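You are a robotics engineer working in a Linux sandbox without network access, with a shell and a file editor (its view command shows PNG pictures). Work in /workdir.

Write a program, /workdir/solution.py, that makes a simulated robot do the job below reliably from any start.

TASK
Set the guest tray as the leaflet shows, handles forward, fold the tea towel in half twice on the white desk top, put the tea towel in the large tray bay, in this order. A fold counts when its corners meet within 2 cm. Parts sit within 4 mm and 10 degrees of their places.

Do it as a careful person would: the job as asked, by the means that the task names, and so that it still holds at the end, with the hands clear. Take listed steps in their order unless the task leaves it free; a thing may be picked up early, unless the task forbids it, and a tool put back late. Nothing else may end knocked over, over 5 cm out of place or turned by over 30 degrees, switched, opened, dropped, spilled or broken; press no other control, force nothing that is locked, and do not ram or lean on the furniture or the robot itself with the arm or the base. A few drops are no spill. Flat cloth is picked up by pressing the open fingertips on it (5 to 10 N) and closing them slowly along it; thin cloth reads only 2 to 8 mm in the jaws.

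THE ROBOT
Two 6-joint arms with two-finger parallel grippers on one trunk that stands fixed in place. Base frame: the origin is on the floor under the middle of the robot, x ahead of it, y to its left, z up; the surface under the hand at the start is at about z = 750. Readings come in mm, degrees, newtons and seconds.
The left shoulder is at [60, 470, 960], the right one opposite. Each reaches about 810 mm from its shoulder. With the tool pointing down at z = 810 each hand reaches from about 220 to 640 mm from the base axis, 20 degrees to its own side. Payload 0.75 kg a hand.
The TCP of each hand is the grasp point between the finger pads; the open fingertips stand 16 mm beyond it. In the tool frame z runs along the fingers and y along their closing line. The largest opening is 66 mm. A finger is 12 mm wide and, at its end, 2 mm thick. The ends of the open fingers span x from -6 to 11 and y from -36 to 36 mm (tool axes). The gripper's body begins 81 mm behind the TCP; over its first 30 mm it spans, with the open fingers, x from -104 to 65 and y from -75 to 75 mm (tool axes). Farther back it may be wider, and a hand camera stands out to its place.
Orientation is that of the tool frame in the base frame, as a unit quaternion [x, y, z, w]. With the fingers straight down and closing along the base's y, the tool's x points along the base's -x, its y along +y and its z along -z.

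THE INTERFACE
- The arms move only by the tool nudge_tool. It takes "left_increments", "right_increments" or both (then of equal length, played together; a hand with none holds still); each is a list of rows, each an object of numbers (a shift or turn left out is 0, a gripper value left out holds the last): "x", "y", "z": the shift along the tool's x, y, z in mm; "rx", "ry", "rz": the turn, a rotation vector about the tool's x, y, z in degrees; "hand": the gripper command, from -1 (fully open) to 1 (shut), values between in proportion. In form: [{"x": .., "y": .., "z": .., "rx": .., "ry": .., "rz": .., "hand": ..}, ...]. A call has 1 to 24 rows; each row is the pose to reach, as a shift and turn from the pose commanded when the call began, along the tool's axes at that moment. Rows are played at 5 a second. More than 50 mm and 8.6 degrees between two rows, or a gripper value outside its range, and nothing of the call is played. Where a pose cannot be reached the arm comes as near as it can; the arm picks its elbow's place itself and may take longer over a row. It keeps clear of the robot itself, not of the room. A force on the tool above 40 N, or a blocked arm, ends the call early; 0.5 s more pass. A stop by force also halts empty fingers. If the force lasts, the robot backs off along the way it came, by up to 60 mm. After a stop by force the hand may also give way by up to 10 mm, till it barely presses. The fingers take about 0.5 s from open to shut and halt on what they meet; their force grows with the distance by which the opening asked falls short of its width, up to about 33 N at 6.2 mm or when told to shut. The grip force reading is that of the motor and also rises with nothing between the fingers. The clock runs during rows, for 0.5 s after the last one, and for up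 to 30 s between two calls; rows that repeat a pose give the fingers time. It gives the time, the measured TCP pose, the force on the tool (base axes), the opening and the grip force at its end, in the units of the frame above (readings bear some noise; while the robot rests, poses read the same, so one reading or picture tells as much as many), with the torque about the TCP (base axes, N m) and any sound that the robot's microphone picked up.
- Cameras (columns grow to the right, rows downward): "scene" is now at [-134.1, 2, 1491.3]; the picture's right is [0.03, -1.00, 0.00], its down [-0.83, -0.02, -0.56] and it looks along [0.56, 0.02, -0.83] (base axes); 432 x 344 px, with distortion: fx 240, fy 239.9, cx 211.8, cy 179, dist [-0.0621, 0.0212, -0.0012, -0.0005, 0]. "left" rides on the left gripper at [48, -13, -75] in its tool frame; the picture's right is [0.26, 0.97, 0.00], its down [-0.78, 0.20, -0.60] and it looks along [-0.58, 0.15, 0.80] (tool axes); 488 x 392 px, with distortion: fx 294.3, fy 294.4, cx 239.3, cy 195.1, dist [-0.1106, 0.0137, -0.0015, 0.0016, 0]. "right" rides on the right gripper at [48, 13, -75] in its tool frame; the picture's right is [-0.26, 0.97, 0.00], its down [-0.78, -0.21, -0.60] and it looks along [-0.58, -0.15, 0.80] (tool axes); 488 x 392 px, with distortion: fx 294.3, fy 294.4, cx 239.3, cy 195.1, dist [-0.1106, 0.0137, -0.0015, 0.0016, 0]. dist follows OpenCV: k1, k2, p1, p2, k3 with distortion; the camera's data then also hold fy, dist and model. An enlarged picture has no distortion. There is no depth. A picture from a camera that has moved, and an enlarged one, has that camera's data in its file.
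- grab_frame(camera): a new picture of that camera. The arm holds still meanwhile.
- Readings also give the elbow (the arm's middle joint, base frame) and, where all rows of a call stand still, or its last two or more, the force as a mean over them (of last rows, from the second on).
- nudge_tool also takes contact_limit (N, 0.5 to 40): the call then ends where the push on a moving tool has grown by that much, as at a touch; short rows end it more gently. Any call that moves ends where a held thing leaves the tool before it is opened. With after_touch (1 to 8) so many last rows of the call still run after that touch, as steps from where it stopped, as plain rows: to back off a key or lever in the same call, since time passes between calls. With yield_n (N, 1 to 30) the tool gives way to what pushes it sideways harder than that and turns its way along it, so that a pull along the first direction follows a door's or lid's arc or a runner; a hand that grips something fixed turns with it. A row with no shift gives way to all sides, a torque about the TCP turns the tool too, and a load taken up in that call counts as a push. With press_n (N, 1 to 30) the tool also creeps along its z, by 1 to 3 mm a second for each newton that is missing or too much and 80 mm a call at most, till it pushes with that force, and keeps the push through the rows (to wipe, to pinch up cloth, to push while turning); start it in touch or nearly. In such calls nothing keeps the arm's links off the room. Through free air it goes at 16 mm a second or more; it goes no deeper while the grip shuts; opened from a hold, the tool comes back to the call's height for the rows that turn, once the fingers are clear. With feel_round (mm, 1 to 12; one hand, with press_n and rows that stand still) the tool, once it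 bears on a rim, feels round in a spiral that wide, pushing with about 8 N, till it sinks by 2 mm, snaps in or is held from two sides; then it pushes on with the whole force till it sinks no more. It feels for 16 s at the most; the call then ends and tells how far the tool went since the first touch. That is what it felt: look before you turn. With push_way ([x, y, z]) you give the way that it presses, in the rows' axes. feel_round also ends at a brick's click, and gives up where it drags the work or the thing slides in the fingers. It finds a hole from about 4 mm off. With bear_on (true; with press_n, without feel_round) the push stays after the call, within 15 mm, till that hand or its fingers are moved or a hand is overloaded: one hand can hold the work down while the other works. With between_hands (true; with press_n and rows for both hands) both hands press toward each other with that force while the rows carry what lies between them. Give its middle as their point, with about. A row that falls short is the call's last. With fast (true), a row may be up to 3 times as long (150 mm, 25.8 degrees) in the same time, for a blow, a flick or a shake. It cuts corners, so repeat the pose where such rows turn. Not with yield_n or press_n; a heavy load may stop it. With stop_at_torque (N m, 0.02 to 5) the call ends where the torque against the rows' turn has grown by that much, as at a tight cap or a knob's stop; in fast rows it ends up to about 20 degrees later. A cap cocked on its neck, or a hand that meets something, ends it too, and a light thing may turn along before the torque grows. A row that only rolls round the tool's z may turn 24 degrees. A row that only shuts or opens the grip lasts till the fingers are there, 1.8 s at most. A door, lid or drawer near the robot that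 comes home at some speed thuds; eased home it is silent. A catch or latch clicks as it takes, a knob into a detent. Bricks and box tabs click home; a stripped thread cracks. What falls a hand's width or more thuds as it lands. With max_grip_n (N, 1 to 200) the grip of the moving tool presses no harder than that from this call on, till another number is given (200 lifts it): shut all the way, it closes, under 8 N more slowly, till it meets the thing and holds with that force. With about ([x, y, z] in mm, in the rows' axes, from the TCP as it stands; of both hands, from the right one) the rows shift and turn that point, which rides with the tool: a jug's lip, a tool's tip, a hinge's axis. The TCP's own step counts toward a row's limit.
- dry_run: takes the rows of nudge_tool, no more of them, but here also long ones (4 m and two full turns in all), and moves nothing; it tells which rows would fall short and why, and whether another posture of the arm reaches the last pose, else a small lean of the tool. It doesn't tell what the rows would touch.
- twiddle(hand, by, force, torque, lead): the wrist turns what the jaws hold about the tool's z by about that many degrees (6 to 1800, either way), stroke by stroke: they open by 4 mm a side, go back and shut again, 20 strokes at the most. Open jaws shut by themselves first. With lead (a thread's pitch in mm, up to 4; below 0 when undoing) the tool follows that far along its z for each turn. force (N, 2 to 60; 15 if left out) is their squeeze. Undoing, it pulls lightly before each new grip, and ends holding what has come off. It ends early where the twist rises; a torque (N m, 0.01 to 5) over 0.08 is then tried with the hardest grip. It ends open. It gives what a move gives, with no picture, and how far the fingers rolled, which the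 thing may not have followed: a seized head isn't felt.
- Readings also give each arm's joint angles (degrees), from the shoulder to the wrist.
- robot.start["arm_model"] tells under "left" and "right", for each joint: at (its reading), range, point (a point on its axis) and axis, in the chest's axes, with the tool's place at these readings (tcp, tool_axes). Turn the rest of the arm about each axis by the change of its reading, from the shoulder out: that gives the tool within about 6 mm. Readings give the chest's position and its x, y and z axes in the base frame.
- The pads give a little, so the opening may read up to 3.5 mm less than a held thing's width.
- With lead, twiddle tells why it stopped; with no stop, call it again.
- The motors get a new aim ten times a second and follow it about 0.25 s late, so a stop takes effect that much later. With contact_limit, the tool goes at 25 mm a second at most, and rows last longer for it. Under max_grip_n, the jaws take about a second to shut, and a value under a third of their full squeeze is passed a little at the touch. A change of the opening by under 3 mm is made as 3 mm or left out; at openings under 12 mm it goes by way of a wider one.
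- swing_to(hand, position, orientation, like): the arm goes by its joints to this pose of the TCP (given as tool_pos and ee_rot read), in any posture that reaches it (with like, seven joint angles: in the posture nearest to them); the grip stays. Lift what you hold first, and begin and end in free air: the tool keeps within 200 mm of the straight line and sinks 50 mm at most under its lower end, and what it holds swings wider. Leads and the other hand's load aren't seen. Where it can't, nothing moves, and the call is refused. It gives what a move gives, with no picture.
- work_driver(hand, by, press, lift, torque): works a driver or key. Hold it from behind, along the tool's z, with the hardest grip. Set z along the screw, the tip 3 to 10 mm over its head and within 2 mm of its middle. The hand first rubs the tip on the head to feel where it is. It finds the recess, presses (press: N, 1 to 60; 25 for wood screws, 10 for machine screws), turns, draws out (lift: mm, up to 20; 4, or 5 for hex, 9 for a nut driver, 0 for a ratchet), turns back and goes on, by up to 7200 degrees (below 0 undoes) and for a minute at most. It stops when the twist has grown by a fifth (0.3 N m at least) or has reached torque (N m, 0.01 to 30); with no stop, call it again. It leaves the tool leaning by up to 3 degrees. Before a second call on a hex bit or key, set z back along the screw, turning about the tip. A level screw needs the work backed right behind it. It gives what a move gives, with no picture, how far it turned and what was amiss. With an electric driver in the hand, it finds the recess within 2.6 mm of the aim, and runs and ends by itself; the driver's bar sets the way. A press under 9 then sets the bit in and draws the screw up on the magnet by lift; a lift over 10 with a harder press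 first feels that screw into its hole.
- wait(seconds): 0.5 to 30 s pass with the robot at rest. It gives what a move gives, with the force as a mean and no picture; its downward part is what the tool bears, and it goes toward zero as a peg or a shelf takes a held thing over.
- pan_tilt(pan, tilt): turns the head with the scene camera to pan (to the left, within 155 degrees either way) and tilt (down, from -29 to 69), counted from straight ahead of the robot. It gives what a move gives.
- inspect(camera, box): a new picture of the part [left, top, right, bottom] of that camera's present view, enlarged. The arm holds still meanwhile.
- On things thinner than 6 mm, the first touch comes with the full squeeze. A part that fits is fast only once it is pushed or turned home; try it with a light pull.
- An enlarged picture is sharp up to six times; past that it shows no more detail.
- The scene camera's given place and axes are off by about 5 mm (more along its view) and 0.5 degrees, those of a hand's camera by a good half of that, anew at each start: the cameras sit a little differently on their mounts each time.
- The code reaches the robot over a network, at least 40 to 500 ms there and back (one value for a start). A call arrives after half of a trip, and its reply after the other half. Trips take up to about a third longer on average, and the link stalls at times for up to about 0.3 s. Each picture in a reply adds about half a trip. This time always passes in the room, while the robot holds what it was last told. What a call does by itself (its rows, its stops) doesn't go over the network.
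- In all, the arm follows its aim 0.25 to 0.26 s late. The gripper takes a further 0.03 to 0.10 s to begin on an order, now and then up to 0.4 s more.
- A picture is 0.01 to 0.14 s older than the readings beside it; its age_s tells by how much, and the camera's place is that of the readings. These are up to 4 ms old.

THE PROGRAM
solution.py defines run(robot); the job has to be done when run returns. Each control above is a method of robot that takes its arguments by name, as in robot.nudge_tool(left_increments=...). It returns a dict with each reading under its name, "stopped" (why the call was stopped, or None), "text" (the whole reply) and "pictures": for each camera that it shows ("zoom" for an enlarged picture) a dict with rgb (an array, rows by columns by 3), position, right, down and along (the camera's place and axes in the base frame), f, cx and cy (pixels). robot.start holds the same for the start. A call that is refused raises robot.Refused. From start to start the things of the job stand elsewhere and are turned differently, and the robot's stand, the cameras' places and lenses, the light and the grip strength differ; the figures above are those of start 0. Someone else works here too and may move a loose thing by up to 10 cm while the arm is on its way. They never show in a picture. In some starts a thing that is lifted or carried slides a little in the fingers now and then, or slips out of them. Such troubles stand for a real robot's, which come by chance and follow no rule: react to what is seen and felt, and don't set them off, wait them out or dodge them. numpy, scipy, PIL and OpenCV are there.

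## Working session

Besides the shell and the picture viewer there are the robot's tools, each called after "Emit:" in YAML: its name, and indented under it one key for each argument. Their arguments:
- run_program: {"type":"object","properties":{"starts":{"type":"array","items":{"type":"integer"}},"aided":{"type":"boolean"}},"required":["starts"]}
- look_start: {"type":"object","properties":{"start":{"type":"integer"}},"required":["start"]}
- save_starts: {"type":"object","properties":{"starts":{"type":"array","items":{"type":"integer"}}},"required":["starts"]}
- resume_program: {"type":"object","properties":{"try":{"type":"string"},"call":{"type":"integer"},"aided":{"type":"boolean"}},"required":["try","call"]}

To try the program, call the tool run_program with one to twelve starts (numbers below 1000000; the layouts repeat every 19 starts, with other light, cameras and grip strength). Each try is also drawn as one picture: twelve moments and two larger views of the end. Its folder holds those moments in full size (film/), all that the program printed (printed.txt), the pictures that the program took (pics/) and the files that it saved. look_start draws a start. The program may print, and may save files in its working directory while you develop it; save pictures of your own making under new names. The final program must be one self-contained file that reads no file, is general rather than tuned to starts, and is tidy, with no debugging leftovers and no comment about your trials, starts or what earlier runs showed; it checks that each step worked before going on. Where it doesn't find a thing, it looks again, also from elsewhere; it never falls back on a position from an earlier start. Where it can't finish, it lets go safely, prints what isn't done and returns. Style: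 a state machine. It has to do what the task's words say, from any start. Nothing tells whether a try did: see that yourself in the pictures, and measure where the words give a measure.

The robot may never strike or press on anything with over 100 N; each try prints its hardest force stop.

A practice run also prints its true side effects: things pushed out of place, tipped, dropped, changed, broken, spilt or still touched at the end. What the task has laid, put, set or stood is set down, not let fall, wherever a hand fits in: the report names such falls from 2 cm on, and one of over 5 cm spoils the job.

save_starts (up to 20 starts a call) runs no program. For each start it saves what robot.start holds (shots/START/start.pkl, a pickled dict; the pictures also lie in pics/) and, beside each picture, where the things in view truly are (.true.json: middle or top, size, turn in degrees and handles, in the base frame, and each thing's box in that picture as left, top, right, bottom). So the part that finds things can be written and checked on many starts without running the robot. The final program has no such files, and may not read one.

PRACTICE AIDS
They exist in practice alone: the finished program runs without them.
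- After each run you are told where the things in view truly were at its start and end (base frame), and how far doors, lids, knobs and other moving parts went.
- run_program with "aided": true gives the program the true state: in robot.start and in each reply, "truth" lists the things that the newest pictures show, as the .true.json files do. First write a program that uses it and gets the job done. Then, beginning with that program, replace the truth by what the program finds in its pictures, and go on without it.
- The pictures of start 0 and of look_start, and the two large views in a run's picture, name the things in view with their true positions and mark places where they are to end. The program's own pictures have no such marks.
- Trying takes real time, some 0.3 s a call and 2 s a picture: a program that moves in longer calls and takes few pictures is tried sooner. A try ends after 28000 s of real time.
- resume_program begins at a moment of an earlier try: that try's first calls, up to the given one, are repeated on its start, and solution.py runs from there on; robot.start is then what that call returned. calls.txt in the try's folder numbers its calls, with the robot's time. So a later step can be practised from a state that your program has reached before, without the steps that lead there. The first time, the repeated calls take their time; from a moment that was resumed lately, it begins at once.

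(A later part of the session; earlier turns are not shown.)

```bash
cd /workdir && cat src/a_base.py src/b_vision.py
```

```text
"""Set the guest tray, fold the tea towel twice on the desk, and lay it in the large tray bay.

`Job` is the state machine. It works through `Parts` (holders and cups) and `Towel`, which share a `Cell`:
the two arms and a `World`, a filter that learns the places of things and the errors of arms and cameras
from pictures. Lengths are in mm, angles in degrees, poses are 4 x 4 matrices in the base frame.
"""
from contextlib import suppress

import cv2
import numpy as np
from scipy.interpolate import PchipInterpolator

DESK = 750.0
UP, LEVEL = np.array([0.0, 0.0, 1.0]), np.array([1.0, 1.0, 0.0])
SIDES = ("left", "right")


class Trouble(Exception):
    """A step did not work out as planned."""


class Slip(Trouble):
    """Something has left the fingers."""


class Lost(Trouble):
    """Something is not to be seen."""


class GiveUp(Trouble):
    """The job cannot be finished."""


# ---------------------------------------------------------------- geometry

def turn(vector):
    """Rotation matrix of a rotation vector in degrees."""
    return cv2.Rodrigues(np.radians(np.asarray(vector, float)))[0]


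def turn_vector(rotation):
    """Rotation vector, in degrees, of a rotation matrix."""
    skew = np.array([rotation[2, 1] - rotation[1, 2], rotation[0, 2] - rotation[2, 0],
                     rotation[1, 0] - rotation[0, 1]]) / 2
    sine, cosine = np.linalg.norm(skew), (np.trace(rotation[:3, :3]) - 1) / 2
    if cosine < -0.9:
        return np.degrees(cv2.Rodrigues(np.ascontiguousarray(rotation[:3, :3]))[0].ravel())
    return np.degrees(skew * np.arctan2(sine, cosine) / max(sine, 1e-12))


def pose(position=(0, 0, 0), rotation=np.eye(3)):
    matrix = np.eye(4)
    matrix[:3, :3], matrix[:3, 3] = rotation, position
    return matrix


def small_pose(six):
    return pose(six[:3], turn(six[3:6]))


def inverse(matrix):
    return pose(-matrix[:3, 3] @ matrix[:3, :3], matrix[:3, :3].T)


def apply(matrix, points):
    return np.asarray(points, float) @ matrix[:3, :3].T + matrix[:3, 3]


def raised(matrix, height):
    return pose(matrix[:3, 3] + height * UP, matrix[:3, :3])


def spun(matrix, degrees):
    return matrix @ pose(rotation=turn([0, 0, degrees]))


def heading(degrees):
    """Level unit vector(s) of the given bearing(s)."""
    angle = np.radians(degrees)
    return np.stack([np.cos(angle), np.sin(angle), 0 * angle], -1)


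def bearing(vector):
    return np.degrees(np.arctan2(vector[1], vector[0]))


def wrap(degrees):
    return (degrees + 180) % 360 - 180


def unit(vector):
    return vector / (np.linalg.norm(vector, axis=-1, keepdims=True) + 1e-12)


def tool_pose(point, yaw, lean, at=(0, 0, 0)):
    """Pose that has the tool's point `at` on `point`, the fingers leaning toward `yaw`."""
    rotation = turn([0, 0, yaw]) @ turn([0, 180 - lean, 0])
    return pose(point - rotation @ np.asarray(at, float), rotation)


# -------------------------------------------------------------------- arms

SHOULDER = {"left": np.array([60.0, 470.0, 960.0]), "right": np.array([60.0, -470.0, 960.0])}
UPPER_ARM, FOREARM, HAND = np.array([59.55, 0.0, 300.0]), 300.0, 199.5
WRIST_TO_TOOL = turn([0, 90, 0])
JOINT_LOW = np.array([-120, -95, 16, -120, 14, -168])
JOINT_HIGH = np.array([120, 66, 170, 120, 120, 168])
LINK_WEIGHT = np.array([[0, 0, 0], [.8, .7, .9], [0, .7, .9], [0, 0, .9], [0, 0, .9], [0, 0, .9]]) * 9.81e-3


def chain(side, q):
    """Tool pose of the ideal arm and the torques that its weight puts on the joints."""
    frames = [turn([0, 0, q[0]])]
    for vector in ([0, q[1], 0], [0, q[2] - 90, 0], [q[3], 0, 0], [0, q[4], 0], [q[5], 0, 0]):
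        frames.append(frames[-1] @ turn(vector))
    shoulder = SHOULDER[side]
    elbow = shoulder + frames[1] @ UPPER_ARM
    wrist = elbow + frames[2][:, 0] * FOREARM
    axes = np.array([frame[:, k] for frame, k in zip(frames, (2, 1, 1, 0, 1, 0))])
    pivots = np.array([shoulder, shoulder, elbow, wrist, wrist, wrist])
    masses = np.array([.3 * shoulder + .7 * elbow, (elbow + wrist) / 2, wrist + 100 * axes[5]])
    lever = LINK_WEIGHT @ masses - LINK_WEIGHT.sum(1)[:, None] * pivots
    torque = lever[:, 0] * axes[:, 1] - lever[:, 1] * axes[:, 0]
    return pose(wrist + HAND * axes[5], frames[5] @ WRIST_TO_TOOL), torque


def joints_for(side, tool):
    """Joint angles of the ideal arm for a tool pose, or None beyond its reach."""
    wrist = tool[:3, 3] - HAND * tool[:3, 2] - SHOULDER[side]
    span, upper = np.linalg.norm(wrist), np.linalg.norm(UPPER_ARM)
    if not 30 < span < upper + FOREARM:
        return None
    at_shoulder = np.degrees(np.arccos((upper ** 2 + span ** 2 - FOREARM ** 2) / (2 * upper * span)))
    at_elbow = np.degrees(np.arccos((upper ** 2 + FOREARM ** 2 - span ** 2) / (2 * upper * FOREARM)))
    slant = np.degrees(np.arccos(wrist[2] / span)) - at_shoulder
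    q1 = slant - np.degrees(np.arctan2(UPPER_ARM[0], UPPER_ARM[2]))
    pitch = slant + 90 - at_elbow
    m = (turn([0, 0, bearing(wrist)]) @ turn([0, pitch, 0])).T @ tool[:3, :3] @ WRIST_TO_TOOL.T
    wrist_angles = np.arctan2(m[1, 0], -m[2, 0]), np.arccos(np.clip(m[0, 0], -1, 1)), np.arctan2(m[0, 1], m[0, 2])
    return np.r_[bearing(wrist), q1, pitch - q1 + 90, np.degrees(wrist_angles)]


def true_pose(side, q, errors):
    """Where the tool really is, given the arm's errors: joint zeros, flex, and seat of the base."""
    bent = q + errors[:6] + np.r_[0, errors[6:10], 0] * chain(side, q)[1]
    return base_error(side, errors) @ chain(side, bent)[0]


def base_error(side, errors):
    return pose(SHOULDER[side]) @ small_pose(errors[10:16]) @ pose(-SHOULDER[side])


def sag_and_slack(torque):
    """How far each soft joint sags under load, and how far friction holds it back."""
    sag = np.array([0, .1, 0, 0, .08, 0]) + np.array([0, .15, .125, 0, .5, 0]) * torque
    slack = np.array([.3, .12, 0, .12, .12, .35]) + np.array([0, .08, .13, 0, 0, 0]) * abs(torque)
    return sag, slack


class Arm:
    """Moves one arm to true poses, making up for its errors, sag and friction."""

    def __init__(self, robot, side, errors):
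        self.robot, self.side, self.errors = robot, side, errors
        self.read(robot.start)
        self.aimed = self.q

    def read(self, reply):
        x, y, z, w = unit(np.array(reply[self.side + "_ee_rot"], float))
        angle = np.degrees(2 * np.arctan2(np.linalg.norm([x, y, z]), w))
        self.q = joints_for(self.side, pose(reply[self.side + "_tool_pos"], turn(unit(np.array([x, y, z])) * angle)))
        self.opening = reply[self.side + "_opening"]
        self.force = np.array(reply[self.side + "_wrist_force"])

    def tool(self, q=None):
        return true_pose(self.side, self.q if q is None else q, self.errors())

    def solve(self, tool, rough=False):
        """Joint readings at which the tool really has this pose, or None."""
        errors = self.errors()
        q = joints_for(self.side, inverse(base_error(self.side, errors)) @ tool)
        if q is None:
            return None
        q = q - errors[:6]
        if not rough:
            q = q - np.r_[0, errors[6:10], 0] * chain(self.side, q)[1]
        q[5] = wrap(q[5])
        return q

    def margin(self, tool):
        """Degrees that the tightest joint has to spare at this pose."""
        q = self.solve(tool, rough=True)
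        return -90.0 if q is None else min((q - JOINT_LOW).min(), (JOINT_HIGH - q).min())

    def ease(self, tool):
        """Like `margin`, but wary of a stretched elbow, where the arm is hard to steer."""
        q = self.solve(tool, rough=True)
        return -90.0 if q is None else min((q - JOINT_LOW).min() + 6, (JOINT_HIGH - q).min() + 6, q[2] - 22)

    def within_reach(self, tool):
        """The pose, drawn toward the shoulder as far as the arm needs."""
        tool = tool.copy()
        for _ in range(40):
            if self.ease(tool) < 6:
                tool[:3, 3] += 4 * unit((SHOULDER[self.side] - tool[:3, 3]) * LEVEL)
        return tool

    def command(self, q, way=0):
        """The pose to ask for so that the joints get to q, turning this way against their friction."""
        sag, slack = sag_and_slack(chain(self.side, q)[1])
        return chain(self.side, q - sag + slack * way)[0]

    def send(self, rows, **options):
        reply = self.robot.nudge_tool(**{self.side + "_increments": rows}, **options)
        self.read(reply)
        if reply["stopped"]:
            kind = Slip if "left the tool" in reply["stopped"] else Trouble
            raise kind(f"the {self.side} arm was stopped: {reply['stopped']}")

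    def play(self, path, **options):
        """Go through a list of joint readings, and end with no push left on the joints."""
        for part in np.array_split(np.array(path), -(-len(path) // 20)):
            origin = inverse(self.command(self.q + np.clip((self.aimed - self.q) / 2, -.3, .3)))
            last, way, commands = self.q, np.zeros(6), []
            for q in part:
                turning = abs(q - last) > 0.05
                way, last = np.where(turning, np.sign(q - last), way), np.where(turning, q, last)
                commands.append(self.command(q, way))
            rows, self.aimed = [np.zeros(6)], part[-1]
            for command in commands + 2 * commands[-1:] + [self.command(self.aimed)]:
                row = np.r_[(origin @ command)[:3, 3], turn_vector(origin @ command)]
                length = np.linalg.norm((row - rows[-1]).reshape(2, 3), axis=1) / [48, 8.4]
                rows += list(np.linspace(rows[-1], row, int(length.max()) + 2)[1:])
            for first in range(1, len(rows), 24):
                steps = [inverse(small_pose(rows[first - 1])) @ small_pose(row) for row in rows[first:first + 24]]
                self.send([dict(zip(("x", "y", "z", "rx", "ry", "rz"), np.r_[step[:3, 3], turn_vector(step)].tolist()))
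                           for step in steps], **options)
            if abs(self.q - self.aimed).max() > 12:
                raise Trouble(f"the {self.side} hand fell short of its aim")

    def paced(self, joints_at, speed):
        """Cut a path (a function on 0..1) into rows that start and end gently."""
        marks = np.linspace(0, 1, 61)
        tools = [chain(self.side, joints_at(mark))[0] for mark in marks]
        steps = [inverse(a) @ b for a, b in zip(tools, tools[1:])]
        effort = np.cumsum([0] + [max(np.linalg.norm(step[:3, 3]) / speed,
                                      np.linalg.norm(turn_vector(step)) / 6.0, 1e-6) for step in steps])
        shares = np.cumsum(np.r_[.5, np.ones(int(effort[-1])), .5]) if effort[-1] > .5 else np.ones(1)
        return [joints_at(mark) for mark in np.interp(shares / shares[-1] * effort[-1], effort, marks)]

    def swing(self, route, speed=27.0):
        """Go by way of these joint readings, all joints turning evenly between them."""
        route = np.array(route)
        marks = np.cumsum(np.r_[0, abs(np.diff(route, axis=0)).max(1) + 1e-6])
        self.play(self.paced(lambda t: np.array([np.interp(t * marks[-1], marks, angles) for angles in route.T]), speed))

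    def follow(self, tool_at, speed=20.0, **options):
        """Lead the tool from where it is along a path of true poses (a function on 0..1)."""
        def joints_at(t):
            q = self.solve(tool_at(t))
            if q is None:
                raise Trouble(f"the path is beyond the reach of the {self.side} arm")
            return q
        lag = self.q - joints_at(0)
        self.play(self.paced(lambda t: joints_at(t) + (1 - t) ** 2 * lag, speed), **options)

    def line(self, goal, speed=20.0):
        start = self.tool()
        swivel = turn_vector(start[:3, :3].T @ goal[:3, :3])
        self.follow(lambda t: pose(start[:3, 3] + t * (goal - start)[:3, 3], start[:3, :3] @ turn(t * swivel)), speed)

    def settle(self, point, at=(0, 0, 0), within=1.0, tries=3, **options):
        """Bring the tool's point `at` onto a nearby `point`, by the shoulder and the wrist alone."""
        fine = np.eye(6)[[1, 3, 4]]
        for _ in range(tries):
            start = end = self.q
            if np.linalg.norm((point - apply(self.tool(), at)) * [1, 1, .4]) < within:
                break
            for _ in range(2):
                here = apply(self.tool(end), at)
                slopes = np.array([apply(self.tool(end + .1 * step), at) - here for step in fine]) / .1
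                end = end + np.linalg.solve(slopes.T, point - here) @ fine
            end = np.where(abs(end - start) > .12, end, start)
            self.play(self.paced(lambda t: start + t * (end - start), 7), **options)
        return point - apply(self.tool(), at)

    def jaws(self, *openings, drift=0.0, **options):
        """Set the jaws to these openings (mm), a row each; the tool drifts along its y by a share of the change."""
        self.send([{"hand": float(np.clip(1 - opening / 33, -1, 1)), "y": float(drift * (self.opening - opening))}
                   for opening in openings], **options)
        if drift:
            self.aimed = self.q


# ---------------------------------------------------------------- pictures

class Picture:
    """An image with its lens; `camera` is the best known pose of the camera that took it."""

    def __init__(self, name, data, arm=None):
        self.name = name
        self.rgb = cv2.GaussianBlur(data["rgb"].astype(np.float32), (0, 0), 0.7)
        self.light = cv2.GaussianBlur(self.rgb.mean(2), (0, 0), 4) + 15
        self.clear = np.ones(self.light.shape, np.float32)
        u, _, v = np.linalg.svd(np.array([data["right"], data["down"], data["along"]], float).T)
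        self.given = self.camera = pose(data["position"], u @ v)
        self.focal = np.array([data["f"], data.get("fy", data["f"])])
        self.centre = np.array([data["cx"], data["cy"]])
        self.distortion = np.array(data.get("dist", np.zeros(5)), float)
        if arm:
            self.q, self.opening = arm.q, arm.opening
            self.given = inverse(chain(name, arm.q)[0]) @ self.given

    def project(self, points):
        """Pixels of points that are given in the camera's frame."""
        depth = np.maximum(points[..., 2], 1.0)
        x, y = points[..., 0] / depth, points[..., 1] / depth
        r = np.minimum(x * x + y * y, 2.5)
        k1, k2, p1, p2, k3 = self.distortion
        gain = 1 + r * (k1 + r * (k2 + r * k3))
        bent = x * gain + 2 * p1 * x * y + p2 * (r + 2 * x * x), y * gain + p1 * (r + 2 * y * y) + 2 * p2 * x * y
        return np.stack(bent, -1) * self.focal + self.centre

    def pixels(self, points):
        return self.project(apply(inverse(self.camera), points))

    def shows(self, pixels):
        return sample(self.clear, pixels) > 0.99

    def plan(self, z, low, high, step):
        """The picture laid on the level z: grid points, their colours, and which of them it shows."""
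        x, y = np.meshgrid(*(np.arange(a, b, step) for a, b in zip(low[:2], high[:2])), indexing="ij")
        points = np.stack([x, y, np.full_like(x, z, float)], -1)
        pixels = self.pixels(points)
< truncated lines 335-465 >
...self.cups
        self.x, self.covariance = np.zeros(len(self.spread)), np.diag(self.spread ** 2)

    def claim(self, spread):
        self.spread = np.r_[self.spread, spread]
        return np.arange(len(self.spread) - len(spread), len(self.spread))

    def reset(self, slots, value, spread):
        self.x[slots] = value
        self.covariance[slots] = self.covariance[:, slots] = 0
        self.covariance[slots, slots] = np.square(spread)

    def put(self, thing, foot, across, height, tilt=0.0, lean=(0, 0)):
        """Start a thing afresh at `foot`, doubting its place, height and tilt by so much."""
        self.reset(thing.slots, np.r_[foot, lean], [across, across, height, tilt + .02, tilt + .02])
        thing.found, thing.squash = True, np.zeros(3)

    def expect(self, thing, stand, across, height, tilt):
        """Start a thing afresh where it should now be, its handle along the x of `stand`."""
        lean = turn_vector(spun(stand, -bearing(stand[:3, 0])))[:2]
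        self.put(thing, stand[:3, 3], across, height, tilt, lean)
        thing.handle_votes[:] = 3.0 * (np.arange(180) == round(bearing(stand[:3, 0]) / 2) % 180)

    def loosen(self, thing, across, height, tilt):
        self.covariance[thing.slots, thing.slots] += np.square([across, across, height, tilt, tilt])

    def jog(self, things, shift):
        """Allow that these things have slid together, by about `shift` mm."""
        ways = np.zeros((len(self.x), 3))
        for thing in things:
            middle = np.mean([self.foot(other) for other in things], 0)
            ways[thing.slots[:2]] = np.c_[np.eye(2), np.cross(UP, self.foot(thing) - middle)[:2] / 250]
        self.covariance += shift ** 2 * ways @ ways.T

    def cup_in(self, holder):
        """The cup that sits in a holder, if one does."""
        for cup in self.cups:
            off = self.top(cup) - self.foot(holder) - (CUP_SEAT + cup.height) * UP
            if cup.found and holder.found and np.linalg.norm(off[:2]) < 8 and off[2] < 5:
                return cup
        return None

    def stand(self, thing):
        """Pose of a thing's foot, with x toward its handle."""
        return spun(self.pose(thing), thing.handle())

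    def pose(self, thing, x=None):
        return small_pose(np.r_[(self.x if x is None else x)[thing.slots], 0])

    def foot(self, thing):
        return self.x[thing.slots[:3]].copy()

    def top(self, thing):
        return apply(self.pose(thing), thing.height * UP)

    def frames(self, picture, x):
        """Poses of the tool that bears the camera (if any) and of the camera."""
        mounted = picture.given @ small_pose(x[self.mount[picture.name]])
        if picture.name == "scene":
            return None, mounted @ small_pose(x[self.jitter] / 8)
        tool = true_pose(picture.name, picture.q, x[self.arm[picture.name]]) @ small_pose(x[self.jitter])
        return tool, tool @ mounted

    def aim(self, picture):
        """Give a picture the present estimate of its camera, and blank out the fingers in it."""
        tool, picture.camera = self.frames(picture, self.x)
        if tool is not None:
            mask = np.zeros(picture.light.shape, np.uint8)
            for side in (1, -1):
                corners = (FINGER + [0, picture.opening / 2, 0]) * [1, side, 1]
                outline = np.vstack([corners + (corners[0] - corners) * t for t in (0, .3, .6)])
                cv2.fillConvexPoly(mask, cv2.convexHull(picture.pixels(apply(tool, outline)).astype(np.int32)), 1)
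            picture.clear = 1 - cv2.dilate(mask, np.ones((11, 11), np.uint8)).astype(np.float32)

    def overlaps(self, points, eye, thing, behind=False):
        """Which points the thing hides from the eye (with `behind`, also those that it backs)."""
        levels = np.linspace(0, 1, 7)
        centres = apply(self.pose(thing), np.outer(levels * thing.height, UP))
        share = (centres[:, 2] - points[..., 2:]) / (eye[2] - points[..., 2:])
        crossing = points[..., None, :2] + share[..., None] * (eye - points)[..., None, :2]
        radii = thing.foot_radius + (thing.top_radius - thing.foot_radius) * levels + 1.5
        return ((np.linalg.norm(crossing - centres[:, :2], axis=-1) < radii) & (behind | (share > 0))).any(-1)

    def hidden(self, points, eye, but):
        hidden = np.zeros(points.shape[:-1], bool)
        for other in self.holders + self.cups:
            if other.found and other is not but:
                hidden |= self.overlaps(points, eye, other)
        return hidden

    def edges(self, picture, thing, x, frames, count=48):
        """The edges of a thing (of the fingers, for None) as they should show with the estimate x."""
        tool, camera = frames
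        parts = []
        if thing is None:
            view = inverse(camera) @ tool
            for side in (1, -1):
                corners = (FINGER + [0, picture.opening / 2, 0]) * [1, side, 1]
                for a, b in FINGER_EDGES:
                    parts += [(point, corners[b] - corners[a], point - corners[:5].mean(0), "grey", 1)
                              for point in np.linspace(corners[a], corners[b], 8)[1:-1]]
        else:
            body = self.pose(thing, x)
            view, outward = inverse(camera) @ body, heading((np.arange(count) + .5) * 360 / count)
            walls = outward - UP * (thing.top_radius - thing.foot_radius) / thing.height * .8
            dent = np.outer(outward @ unit(thing.squash), thing.squash) / thing.top_radius
            for radius, height, (least, most), contrast, sign in CIRCLES[thing.kind]:
                points = radius * (outward - dent) + height * UP
                facing = (unit(inverse(view)[:3, 3] - points) * walls).sum(1)
                seen = (least < facing) & (facing < most) & ~self.hidden(apply(body, points), camera[:3, 3], thing)
                parts += [(point, (-out[1], out[0], 0), out, thing.colour if contrast == "own" else contrast, sign)
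                          for point, out in zip(points[seen], outward[seen])]
        vectors = (np.array([part[k] for part in parts], float).reshape(-1, 3) for k in range(3))
        return Edges(picture, thing, view, *vectors, [part[3] for part in parts], [part[4] for part in parts])

    def misfit(self, picture, edges, x):
        tool, camera = self.frames(picture, x)
        view = inverse(camera)
        points = np.vstack([apply(view @ (self.pose(e.body, x) if e.body else tool), e.points) for e in edges])
        return ((picture.project(points) - np.vstack([e.found for e in edges]))
                * np.vstack([e.normals for e in edges])).sum(1)

    def fit(self, picture, bodies, x, reaches):
        """Fit the estimate to the edges in a picture; gives it, its information, and the last edges."""
        prior = information = np.linalg.inv(self.covariance)
        for reach in reaches:
            frames = self.frames(picture, x)
            edges = [e for e in (self.edges(picture, body, x, frames) for body in bodies) if len(e.points) >= 12]
            if not edges:
                break
            for e in edges:
                e.search(reach if e.body else min(reach, 3))
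            slots = np.concatenate([self.jitter, self.mount[picture.name], self.arm.get(picture.name, []),
                                    *(e.body.slots for e in edges if e.body)]).astype(int)
            misfit = self.misfit(picture, edges, x)
            slopes = np.zeros((len(misfit), len(x)))
            for slot in slots:
                slopes[:, slot] = (self.misfit(picture, edges, x + .01 * (np.arange(len(x)) == slot)) - misfit) / .01
            trust, step = np.concatenate([e.weights for e in edges]) ** 2, np.zeros(len(x))
            for _ in range(4):
                weights = trust / (1 + ((misfit + slopes @ step) / (reach / 4)) ** 2)
                information = prior + slopes.T @ (slopes * weights[:, None])
                step = np.linalg.solve(information, prior @ (self.x - x) - slopes.T @ (weights * misfit))
            x = x + step
        return x, information, edges

    def swivel(self, picture, things, reach):
        """A first estimate for a picture whose camera may look `reach` pixels aside."""
        shifts, best = square_of_shifts(reach, 2), (-1, self.x)
        tool, camera = self.frames(picture, self.x)
        for roll in (-5, 0, 5) if reach > 20 else (0,):
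            rolled = camera @ pose(rotation=turn([0, 0, roll]))
            scores = sum(self.edges(picture, thing, self.x, (tool, rolled), 20).scores(shifts) for thing in things)
            if scores.max() > best[0]:
                across, down = np.degrees(shifts[np.argmax(scores)] / picture.focal / 1.1)
                change = rolled @ pose(rotation=turn([down, -across, 0])) @ inverse(camera)
                local, x = inverse(tool) @ change @ tool, self.x.copy()
                x[self.jitter] = np.r_[local[:3, 3], turn_vector(local)]
                best = scores.max(), x
        return best[1]

    def seat_camera(self, pictures):
        """Find how a hand's camera sits on its mount, from the fingers in some of its pictures."""
        shifts, scores = np.mgrid[-9:9:.7, -9:9:.7, -17:17:1.].reshape(3, -1).T, 0
        for picture in pictures:
            tool, camera = frames = self.frames(picture, self.x)
            edges = self.edges(picture, None, self.x, frames)
            pixels = picture.project(apply(inverse(camera) @ tool, edges.points) - shifts[:, None])
            scores += np.tanh(edges.response(pixels) / .25).sum(1)
        self.reset(self.mount[pictures[0].name][:3], shifts[np.argmax(scores)], [.6, .6, 1])

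    def slide(self, picture, thing, reach):
        """Shift a thing on its level to where the picture shows it best; gives that fit, 0 to 1."""
        edges = self.edges(picture, thing, self.x, self.frames(picture, self.x), 32)
        if len(edges.points) < 10:
            return 0.0
        top = self.top(thing)
        slopes = picture.pixels(top + np.eye(3)[:2]) - picture.pixels(top)
        shifts = square_of_shifts(reach, max(reach / 24, 1 / abs(slopes).max()))
        best = shifts[np.argmax(edges.scores(shifts @ slopes))]
        self.x[thing.slots[:2]] += best
        fits = np.tanh(edges.response(edges.pixels + best @ slopes) / .25)
        return min(fits[kind].mean() for kind in (edges.ridge, ~edges.ridge) if kind.any())

    def track(self, picture, thing, reach):
        """Bring the estimate of a thing that may have shifted by `reach` mm near to what a picture shows."""
        self.slide(picture, thing, reach)
        self.x[thing.slots] = self.fit(picture, [thing], self.x, (12, 8, 5))[0][thing.slots]

    def learn(self, picture, things=None, doubt=0):
        """Update the filter with a picture; gives the things that it confirms, and those that it misses."""
        things = [thing for thing in things or self.things if thing.found]
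        self.reset(self.jitter, 0, JITTER_SPREAD)
        self.aim(picture)
        on_hand = picture.name in SIDES
        fingers = [None] if on_hand and picture.opening > 64 else []
        x = self.swivel(picture, things, doubt) if doubt and on_hand else self.x
        x, _, edges = self.fit(picture, things + fingers, x, (12, 9, 6, 4, 3, 2)[on_hand:] if doubt else (6, 4, 2))
        missed = [e.body for e in edges if e.body and e.support() < 0.5]
        seen = [e.body for e in edges if e.body and e.body not in missed]
        if seen:
            self.x, information, _ = self.fit(picture, seen + fingers, x, (2,))
            self.covariance = np.linalg.inv(information)
            self.aim(picture)
        for thing in seen:
            if thing.kind == "holder":
                self.vote_on_handle(picture, thing)
        return seen, missed

    def vote_on_handle(self, picture, holder):
        loops = heading(np.arange(0, 360, 2))[:, None] * HANDLE[:, :1] + UP * HANDLE[:, 1:]
        points, eye = apply(self.pose(holder), loops), picture.camera[:3, 3]
        pixels = picture.pixels(points)
        telling = picture.shows(pixels) & ~self.hidden(points, eye, holder)
        for same_colour in (holder, self.rings[self.holders.index(holder)]):
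            telling &= ~self.overlaps(points, eye, same_colour, True)
        votes = ((tint(sample(picture.rgb, pixels), holder.colour) - .25) * telling).sum(1)
        if telling[(np.argmax(votes) + np.arange(-6, 7)) % 180].any(1).all():
            holder.handle_votes += votes

    def candidates(self, picture, thing, low, high, level, count):
        """Likely feet of things like this one within a box, by matching their top from above."""
        points, rgb, shown = picture.plan(level + thing.height, low, high, 1.5)
        radius = np.linalg.norm(square_of_shifts(39, 1.5), axis=1).reshape(53, 53)

        def band(inner, outer):
            inside = (inner <= radius) & (radius < outer)
            return inside / inside.sum()

        if thing.kind == "cup":
            feature = np.log(rgb.min(-1) + 20)
            feature = np.clip(feature - cv2.GaussianBlur(feature, (0, 0), 1.5), -.02, .06) * shown
            kernel = band(27.6, 29.6) - band(24, 26.5)
        elif thing.kind == "holder":
            feature, kernel = tint(rgb, thing.colour), band(0, 29) - band(31, 37)
        else:
            feature, kernel = tint(rgb, thing.colour), band(26.5, 31) - band(0, 22)
        match = cv2.filter2D(feature, -1, kernel, borderType=cv2.BORDER_CONSTANT)
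        peaks = (match >= cv2.dilate(match, np.ones((15, 15), np.uint8))) & (match > 0) & shown
        return (points[peaks] - thing.height * UP)[np.argsort(-match[peaks])[:count]]

    def spot(self, picture, thing, low, high, level, height_doubt):
        """Look for a thing within a box of a picture; says whether it is there."""
        self.aim(picture)
        others = [other for other in self.things
                  if other.found and other is not thing and (other.kind == "ring") == (thing.kind == "ring")]
        feet = [foot for foot in self.candidates(picture, thing, low, high, level, 10 if thing.kind == "cup" else 3)
                if not any(9 * (other.kind != thing.kind) <= np.linalg.norm((foot - self.foot(other))[:2]) < 45
                           for other in others)]
        for leans in (np.zeros((1, 3)), 10 * heading(np.arange(0, 360, 45)))[:1 if thing.kind == "ring" else 2]:
            rated = [(0.0, None)]
            for foot, lean in ((foot, lean) for foot in feet for lean in leans):
                self.put(thing, foot + thing.height * (UP - turn(lean)[:, 2]), 8, height_doubt, 0, lean[:2])
                rated.append((self.slide(picture, thing, 6 + np.linalg.norm(lean)), self.x[thing.slots]))
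            score, place = max(rated, key=lambda pair: pair[0])
            if score > 0.3:
                self.put(thing, place[:3], 20, height_doubt, 4 * leans.any(), place[3:])
                thing.handle_votes[:] = 0
                return True
        thing.found = False
        return False
```

```bash
cd /workdir && sed -n 36,180p src/b_vision.py
```

```text
        return sample(self.clear, pixels) > 0.99

    def plan(self, z, low, high, step):
        """The picture laid on the level z: grid points, their colours, and which of them it shows."""
        x, y = np.meshgrid(*(np.arange(a, b, step) for a, b in zip(low[:2], high[:2])), indexing="ij")
        points = np.stack([x, y, np.full_like(x, z, float)], -1)
        pixels = self.pixels(points)
        return points, sample(self.rgb, pixels), self.shows(pixels)


def sample(image, pixels):
    flat = pixels.reshape(-1, 2).astype(np.float32)
    padded = np.vstack([flat, np.zeros((1024 - len(flat) % 1024, 2), np.float32)]).reshape(-1, 1024, 2)
    values = cv2.remap(image, padded, None, cv2.INTER_LINEAR, borderMode=cv2.BORDER_CONSTANT)
    return values.reshape(-1, *image.shape[2:])[:len(flat)].reshape(pixels.shape[:-1] + image.shape[2:])


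def tint(rgb, colour):
    """How strongly pixels have one of the four colours: about 0 for none, 1 for fully."""
    r, g, b = np.moveaxis(rgb, -1, 0)
    excess = {"red": r - np.maximum(g, b) - abs(g - b), "yellow": np.minimum(r, g) - b - abs(r - g),
              "green": g - np.maximum(r, b), "blue": b - np.maximum(r, g)}[colour]
    return np.clip(excess / (r + g + b + 20) / 0.16 - 0.25, 0, 1)


# ------------------------------------------------------------------ things

COLOURS = ("red", "yellow", "green", "blue")
HUES = {"red": (1, -.5, -.5), "yellow": (.5, .5, -1), "green": (-.6, 1, -.4), "blue": (-.7, -.3, 1),
        "grey": (1 / 3, 1 / 3, 1 / 3), "band": (-.7, .4, -.4), "ridge": (0, 0, 0)}
SIZES = {"ring": (8.4, 31.1, 31.1), "holder": (40.0, 24.0, 29.7), "cup": (60.0, 21.4, 29.0)}  # height, radii
CUP_SEAT = 4.0
# Circles that show as edges: radius, height, how the wall must face the camera, contrast, its sign.
CIRCLES = {
    "ring": [(31.1, 8.4, (-1, -.03), "own", -1), (31.1, 0, (.05, 1), "own", -1),
             (26.6, 0, (-1, -.05), "own", 1), (26.6, 6.6, (.05, .7), "own", 1)],
    "holder": [(29.7, 40, (-2, -.02), "own", -1), (29.7, 40, (.15, 2), "grey", -1),
               (26.4, 40, (-2, 2), "grey", 1), (24.0, 0, (.02, 2), "own", -1)],
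    "cup": [(28.8, 60, (-2, 2), "ridge", 1),
            (24.8, 26.6, (.2, 2), "band", 1), (23.8, 19.2, (.2, 2), "band", -1)],
}
HANDLE = np.array([(34, 35.5), (38, 35.5), (42, 35), (46, 32.5), (47.7, 28), (47.2, 23), (45, 19), (41, 17)])
# A finger's corners in the tool frame, y counted from its inner face; and pairs of them that bound it in view.
FINGER = np.array([(7.18, 0, 16), (-1.77, -.06, 15.86), (-14.23, 3.32, -20), (7.88, 2.46, 16.19),
                   (14.44, 14.99, -15), (-28, 7, -60), (22, 33, -60), (22, 0, -60)], float)
FINGER_EDGES = ((0, 1), (1, 2), (3, 4))


class Thing:
    """A ring, holder or cup; `slots` are its foot's place and its tilt in the filter."""

    def __init__(self, kind, colour, slots):
        self.kind, self.colour, self.slots = kind, colour, slots
        self.height, self.foot_radius, self.top_radius = SIZES[kind]
        self.found = False
        self.squash = np.zeros(3)  # how far, and along which line, a grip presses the rim oval
        self.handle_votes = np.zeros(180)

    def __str__(self):
        return f"{self.colour} {self.kind}"

    def handle(self):
        """Bearing of the handle, by the votes of the pictures so far."""
        votes = np.convolve(np.tile(self.handle_votes, 3), np.ones(3), "same")[180:360]
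        near = np.argmax(votes) + np.arange(-6, 7)
        weights = np.maximum(votes[near % 180] - votes.max() / 3, 0) + 1e-9
        return wrap(2 * near @ weights / weights.sum())


class Edges:
    """Points on a body's visible edges: where they should show, and where they are found."""

    def __init__(self, picture, body, view, points, along, outward, contrasts, signs):
        pixels = picture.project(apply(view, points))
        tangents = unit(picture.project(apply(view, points + .1 * along)) - pixels)
        normals = tangents[:, ::-1] * [1, -1]
        normals *= np.sign(((picture.project(apply(view, points + .1 * outward)) - pixels) * normals).sum(1))[:, None]
        keep = apply(view, points)[:, 2] > 20
        keep &= (pixels > 4).all(1) & (pixels < np.array(picture.light.shape[::-1]) - 5).all(1)
        if body:
            keep &= picture.shows(pixels)
        self.picture, self.body = picture, body
        self.points, self.pixels, self.normals = points[keep], pixels[keep], normals[keep]
        self.ridge = (np.array(contrasts) == "ridge")[keep]
        self.hues = (np.array([HUES[name] for name in contrasts]).reshape(-1, 3) * np.c_[signs])[keep]
        self.gap = np.where(self.ridge, max(1.6, picture.focal[0] / np.linalg.norm(view[:3, 3])), 1.0)[:, None]

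    def response(self, pixels):
        """How well the picture has these edges at the given pixels (..., n, 2)."""
        outside, middle, inside = (sample(self.picture.rgb, pixels + k * self.gap * self.normals) for k in (1, 0, -1))
        ridge = (2 * middle - outside - inside).min(-1)
        strength = np.where(self.ridge, ridge, ((outside - inside) * self.hues).sum(-1))
        return strength / np.maximum(sample(self.picture.light, pixels), 15) * (outside.any(-1) & inside.any(-1))

    def scores(self, shifts):
        return np.tanh(self.response(self.pixels + shifts[:, None]) / .25).sum(1)

    def search(self, reach):
        """Find each edge within `reach` pixels across it."""
        offsets = np.arange(-reach, reach + .01, .5)
        found = self.response(self.pixels + offsets[:, None, None] * self.normals)
        peak = (found[1:-1] >= found[:-2]) & (found[1:-1] >= found[2:])
        best = np.argmax(found[1:-1] * peak * np.exp(-.5 * (offsets[1:-1, None] / reach) ** 2), 0)
        each = np.arange(len(best))
        before, top, after = (found[best + k, each] for k in range(3))
        self.offsets = offsets[best + 1] + np.clip(.25 * (before - after) / np.minimum(before - 2 * top + after, -1e-6), -1, 1)
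        self.found = self.pixels + self.offsets[:, None] * self.normals
        self.weights = np.where(peak[best, each] & (top > .04), np.minimum(top / .15, 1), 0)

    def support(self):
        return np.mean((self.weights > 0) & (abs(self.offsets) < 1.2))


def square_of_shifts(reach, step):
    line = np.arange(-reach, reach + .1, step)
    return np.stack(np.meshgrid(line, line), -1).reshape(-1, 2)


# ------------------------------------------------------------------- world

ARM_SPREAD = [3] * 6 + [.1] * 4 + [6] * 3 + [.7] * 3
MOUNT_SPREAD = [2.5, 2.5, 5, .3, .3, .3]
SCENE_SPREAD = [5, 5, 10, .5, .5, .5]
JITTER_SPREAD = [.3, .3, .3, .08, .08, .08]


class World:
    """One Kalman filter over the errors of arms and cameras and the places of all things."""

    def __init__(self):
        self.spread = np.zeros(0)
        self.jitter = self.claim(JITTER_SPREAD)
        self.mount = {"scene": self.claim(SCENE_SPREAD), **{side: self.claim(MOUNT_SPREAD) for side in SIDES}}
        self.arm = {side: self.claim(ARM_SPREAD) for side in SIDES}
        self.rings, self.holders, self.cups = (
            [Thing(kind, colour if kind != "cup" else "white", self.claim([30] * 5)) for colour in COLOURS]
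            for kind in ("ring", "holder", "cup"))
        self.things = self.rings + self.holders + self.cups
        self.x, self.covariance = np.zeros(len(self.spread)), np.diag(self.spread ** 2)

    def claim(self, spread):
        self.spread = np.r_[self.spread, spread]
        return np.arange(len(self.spread) - len(spread), len(self.spread))

    def reset(self, slots, value, spread):
```

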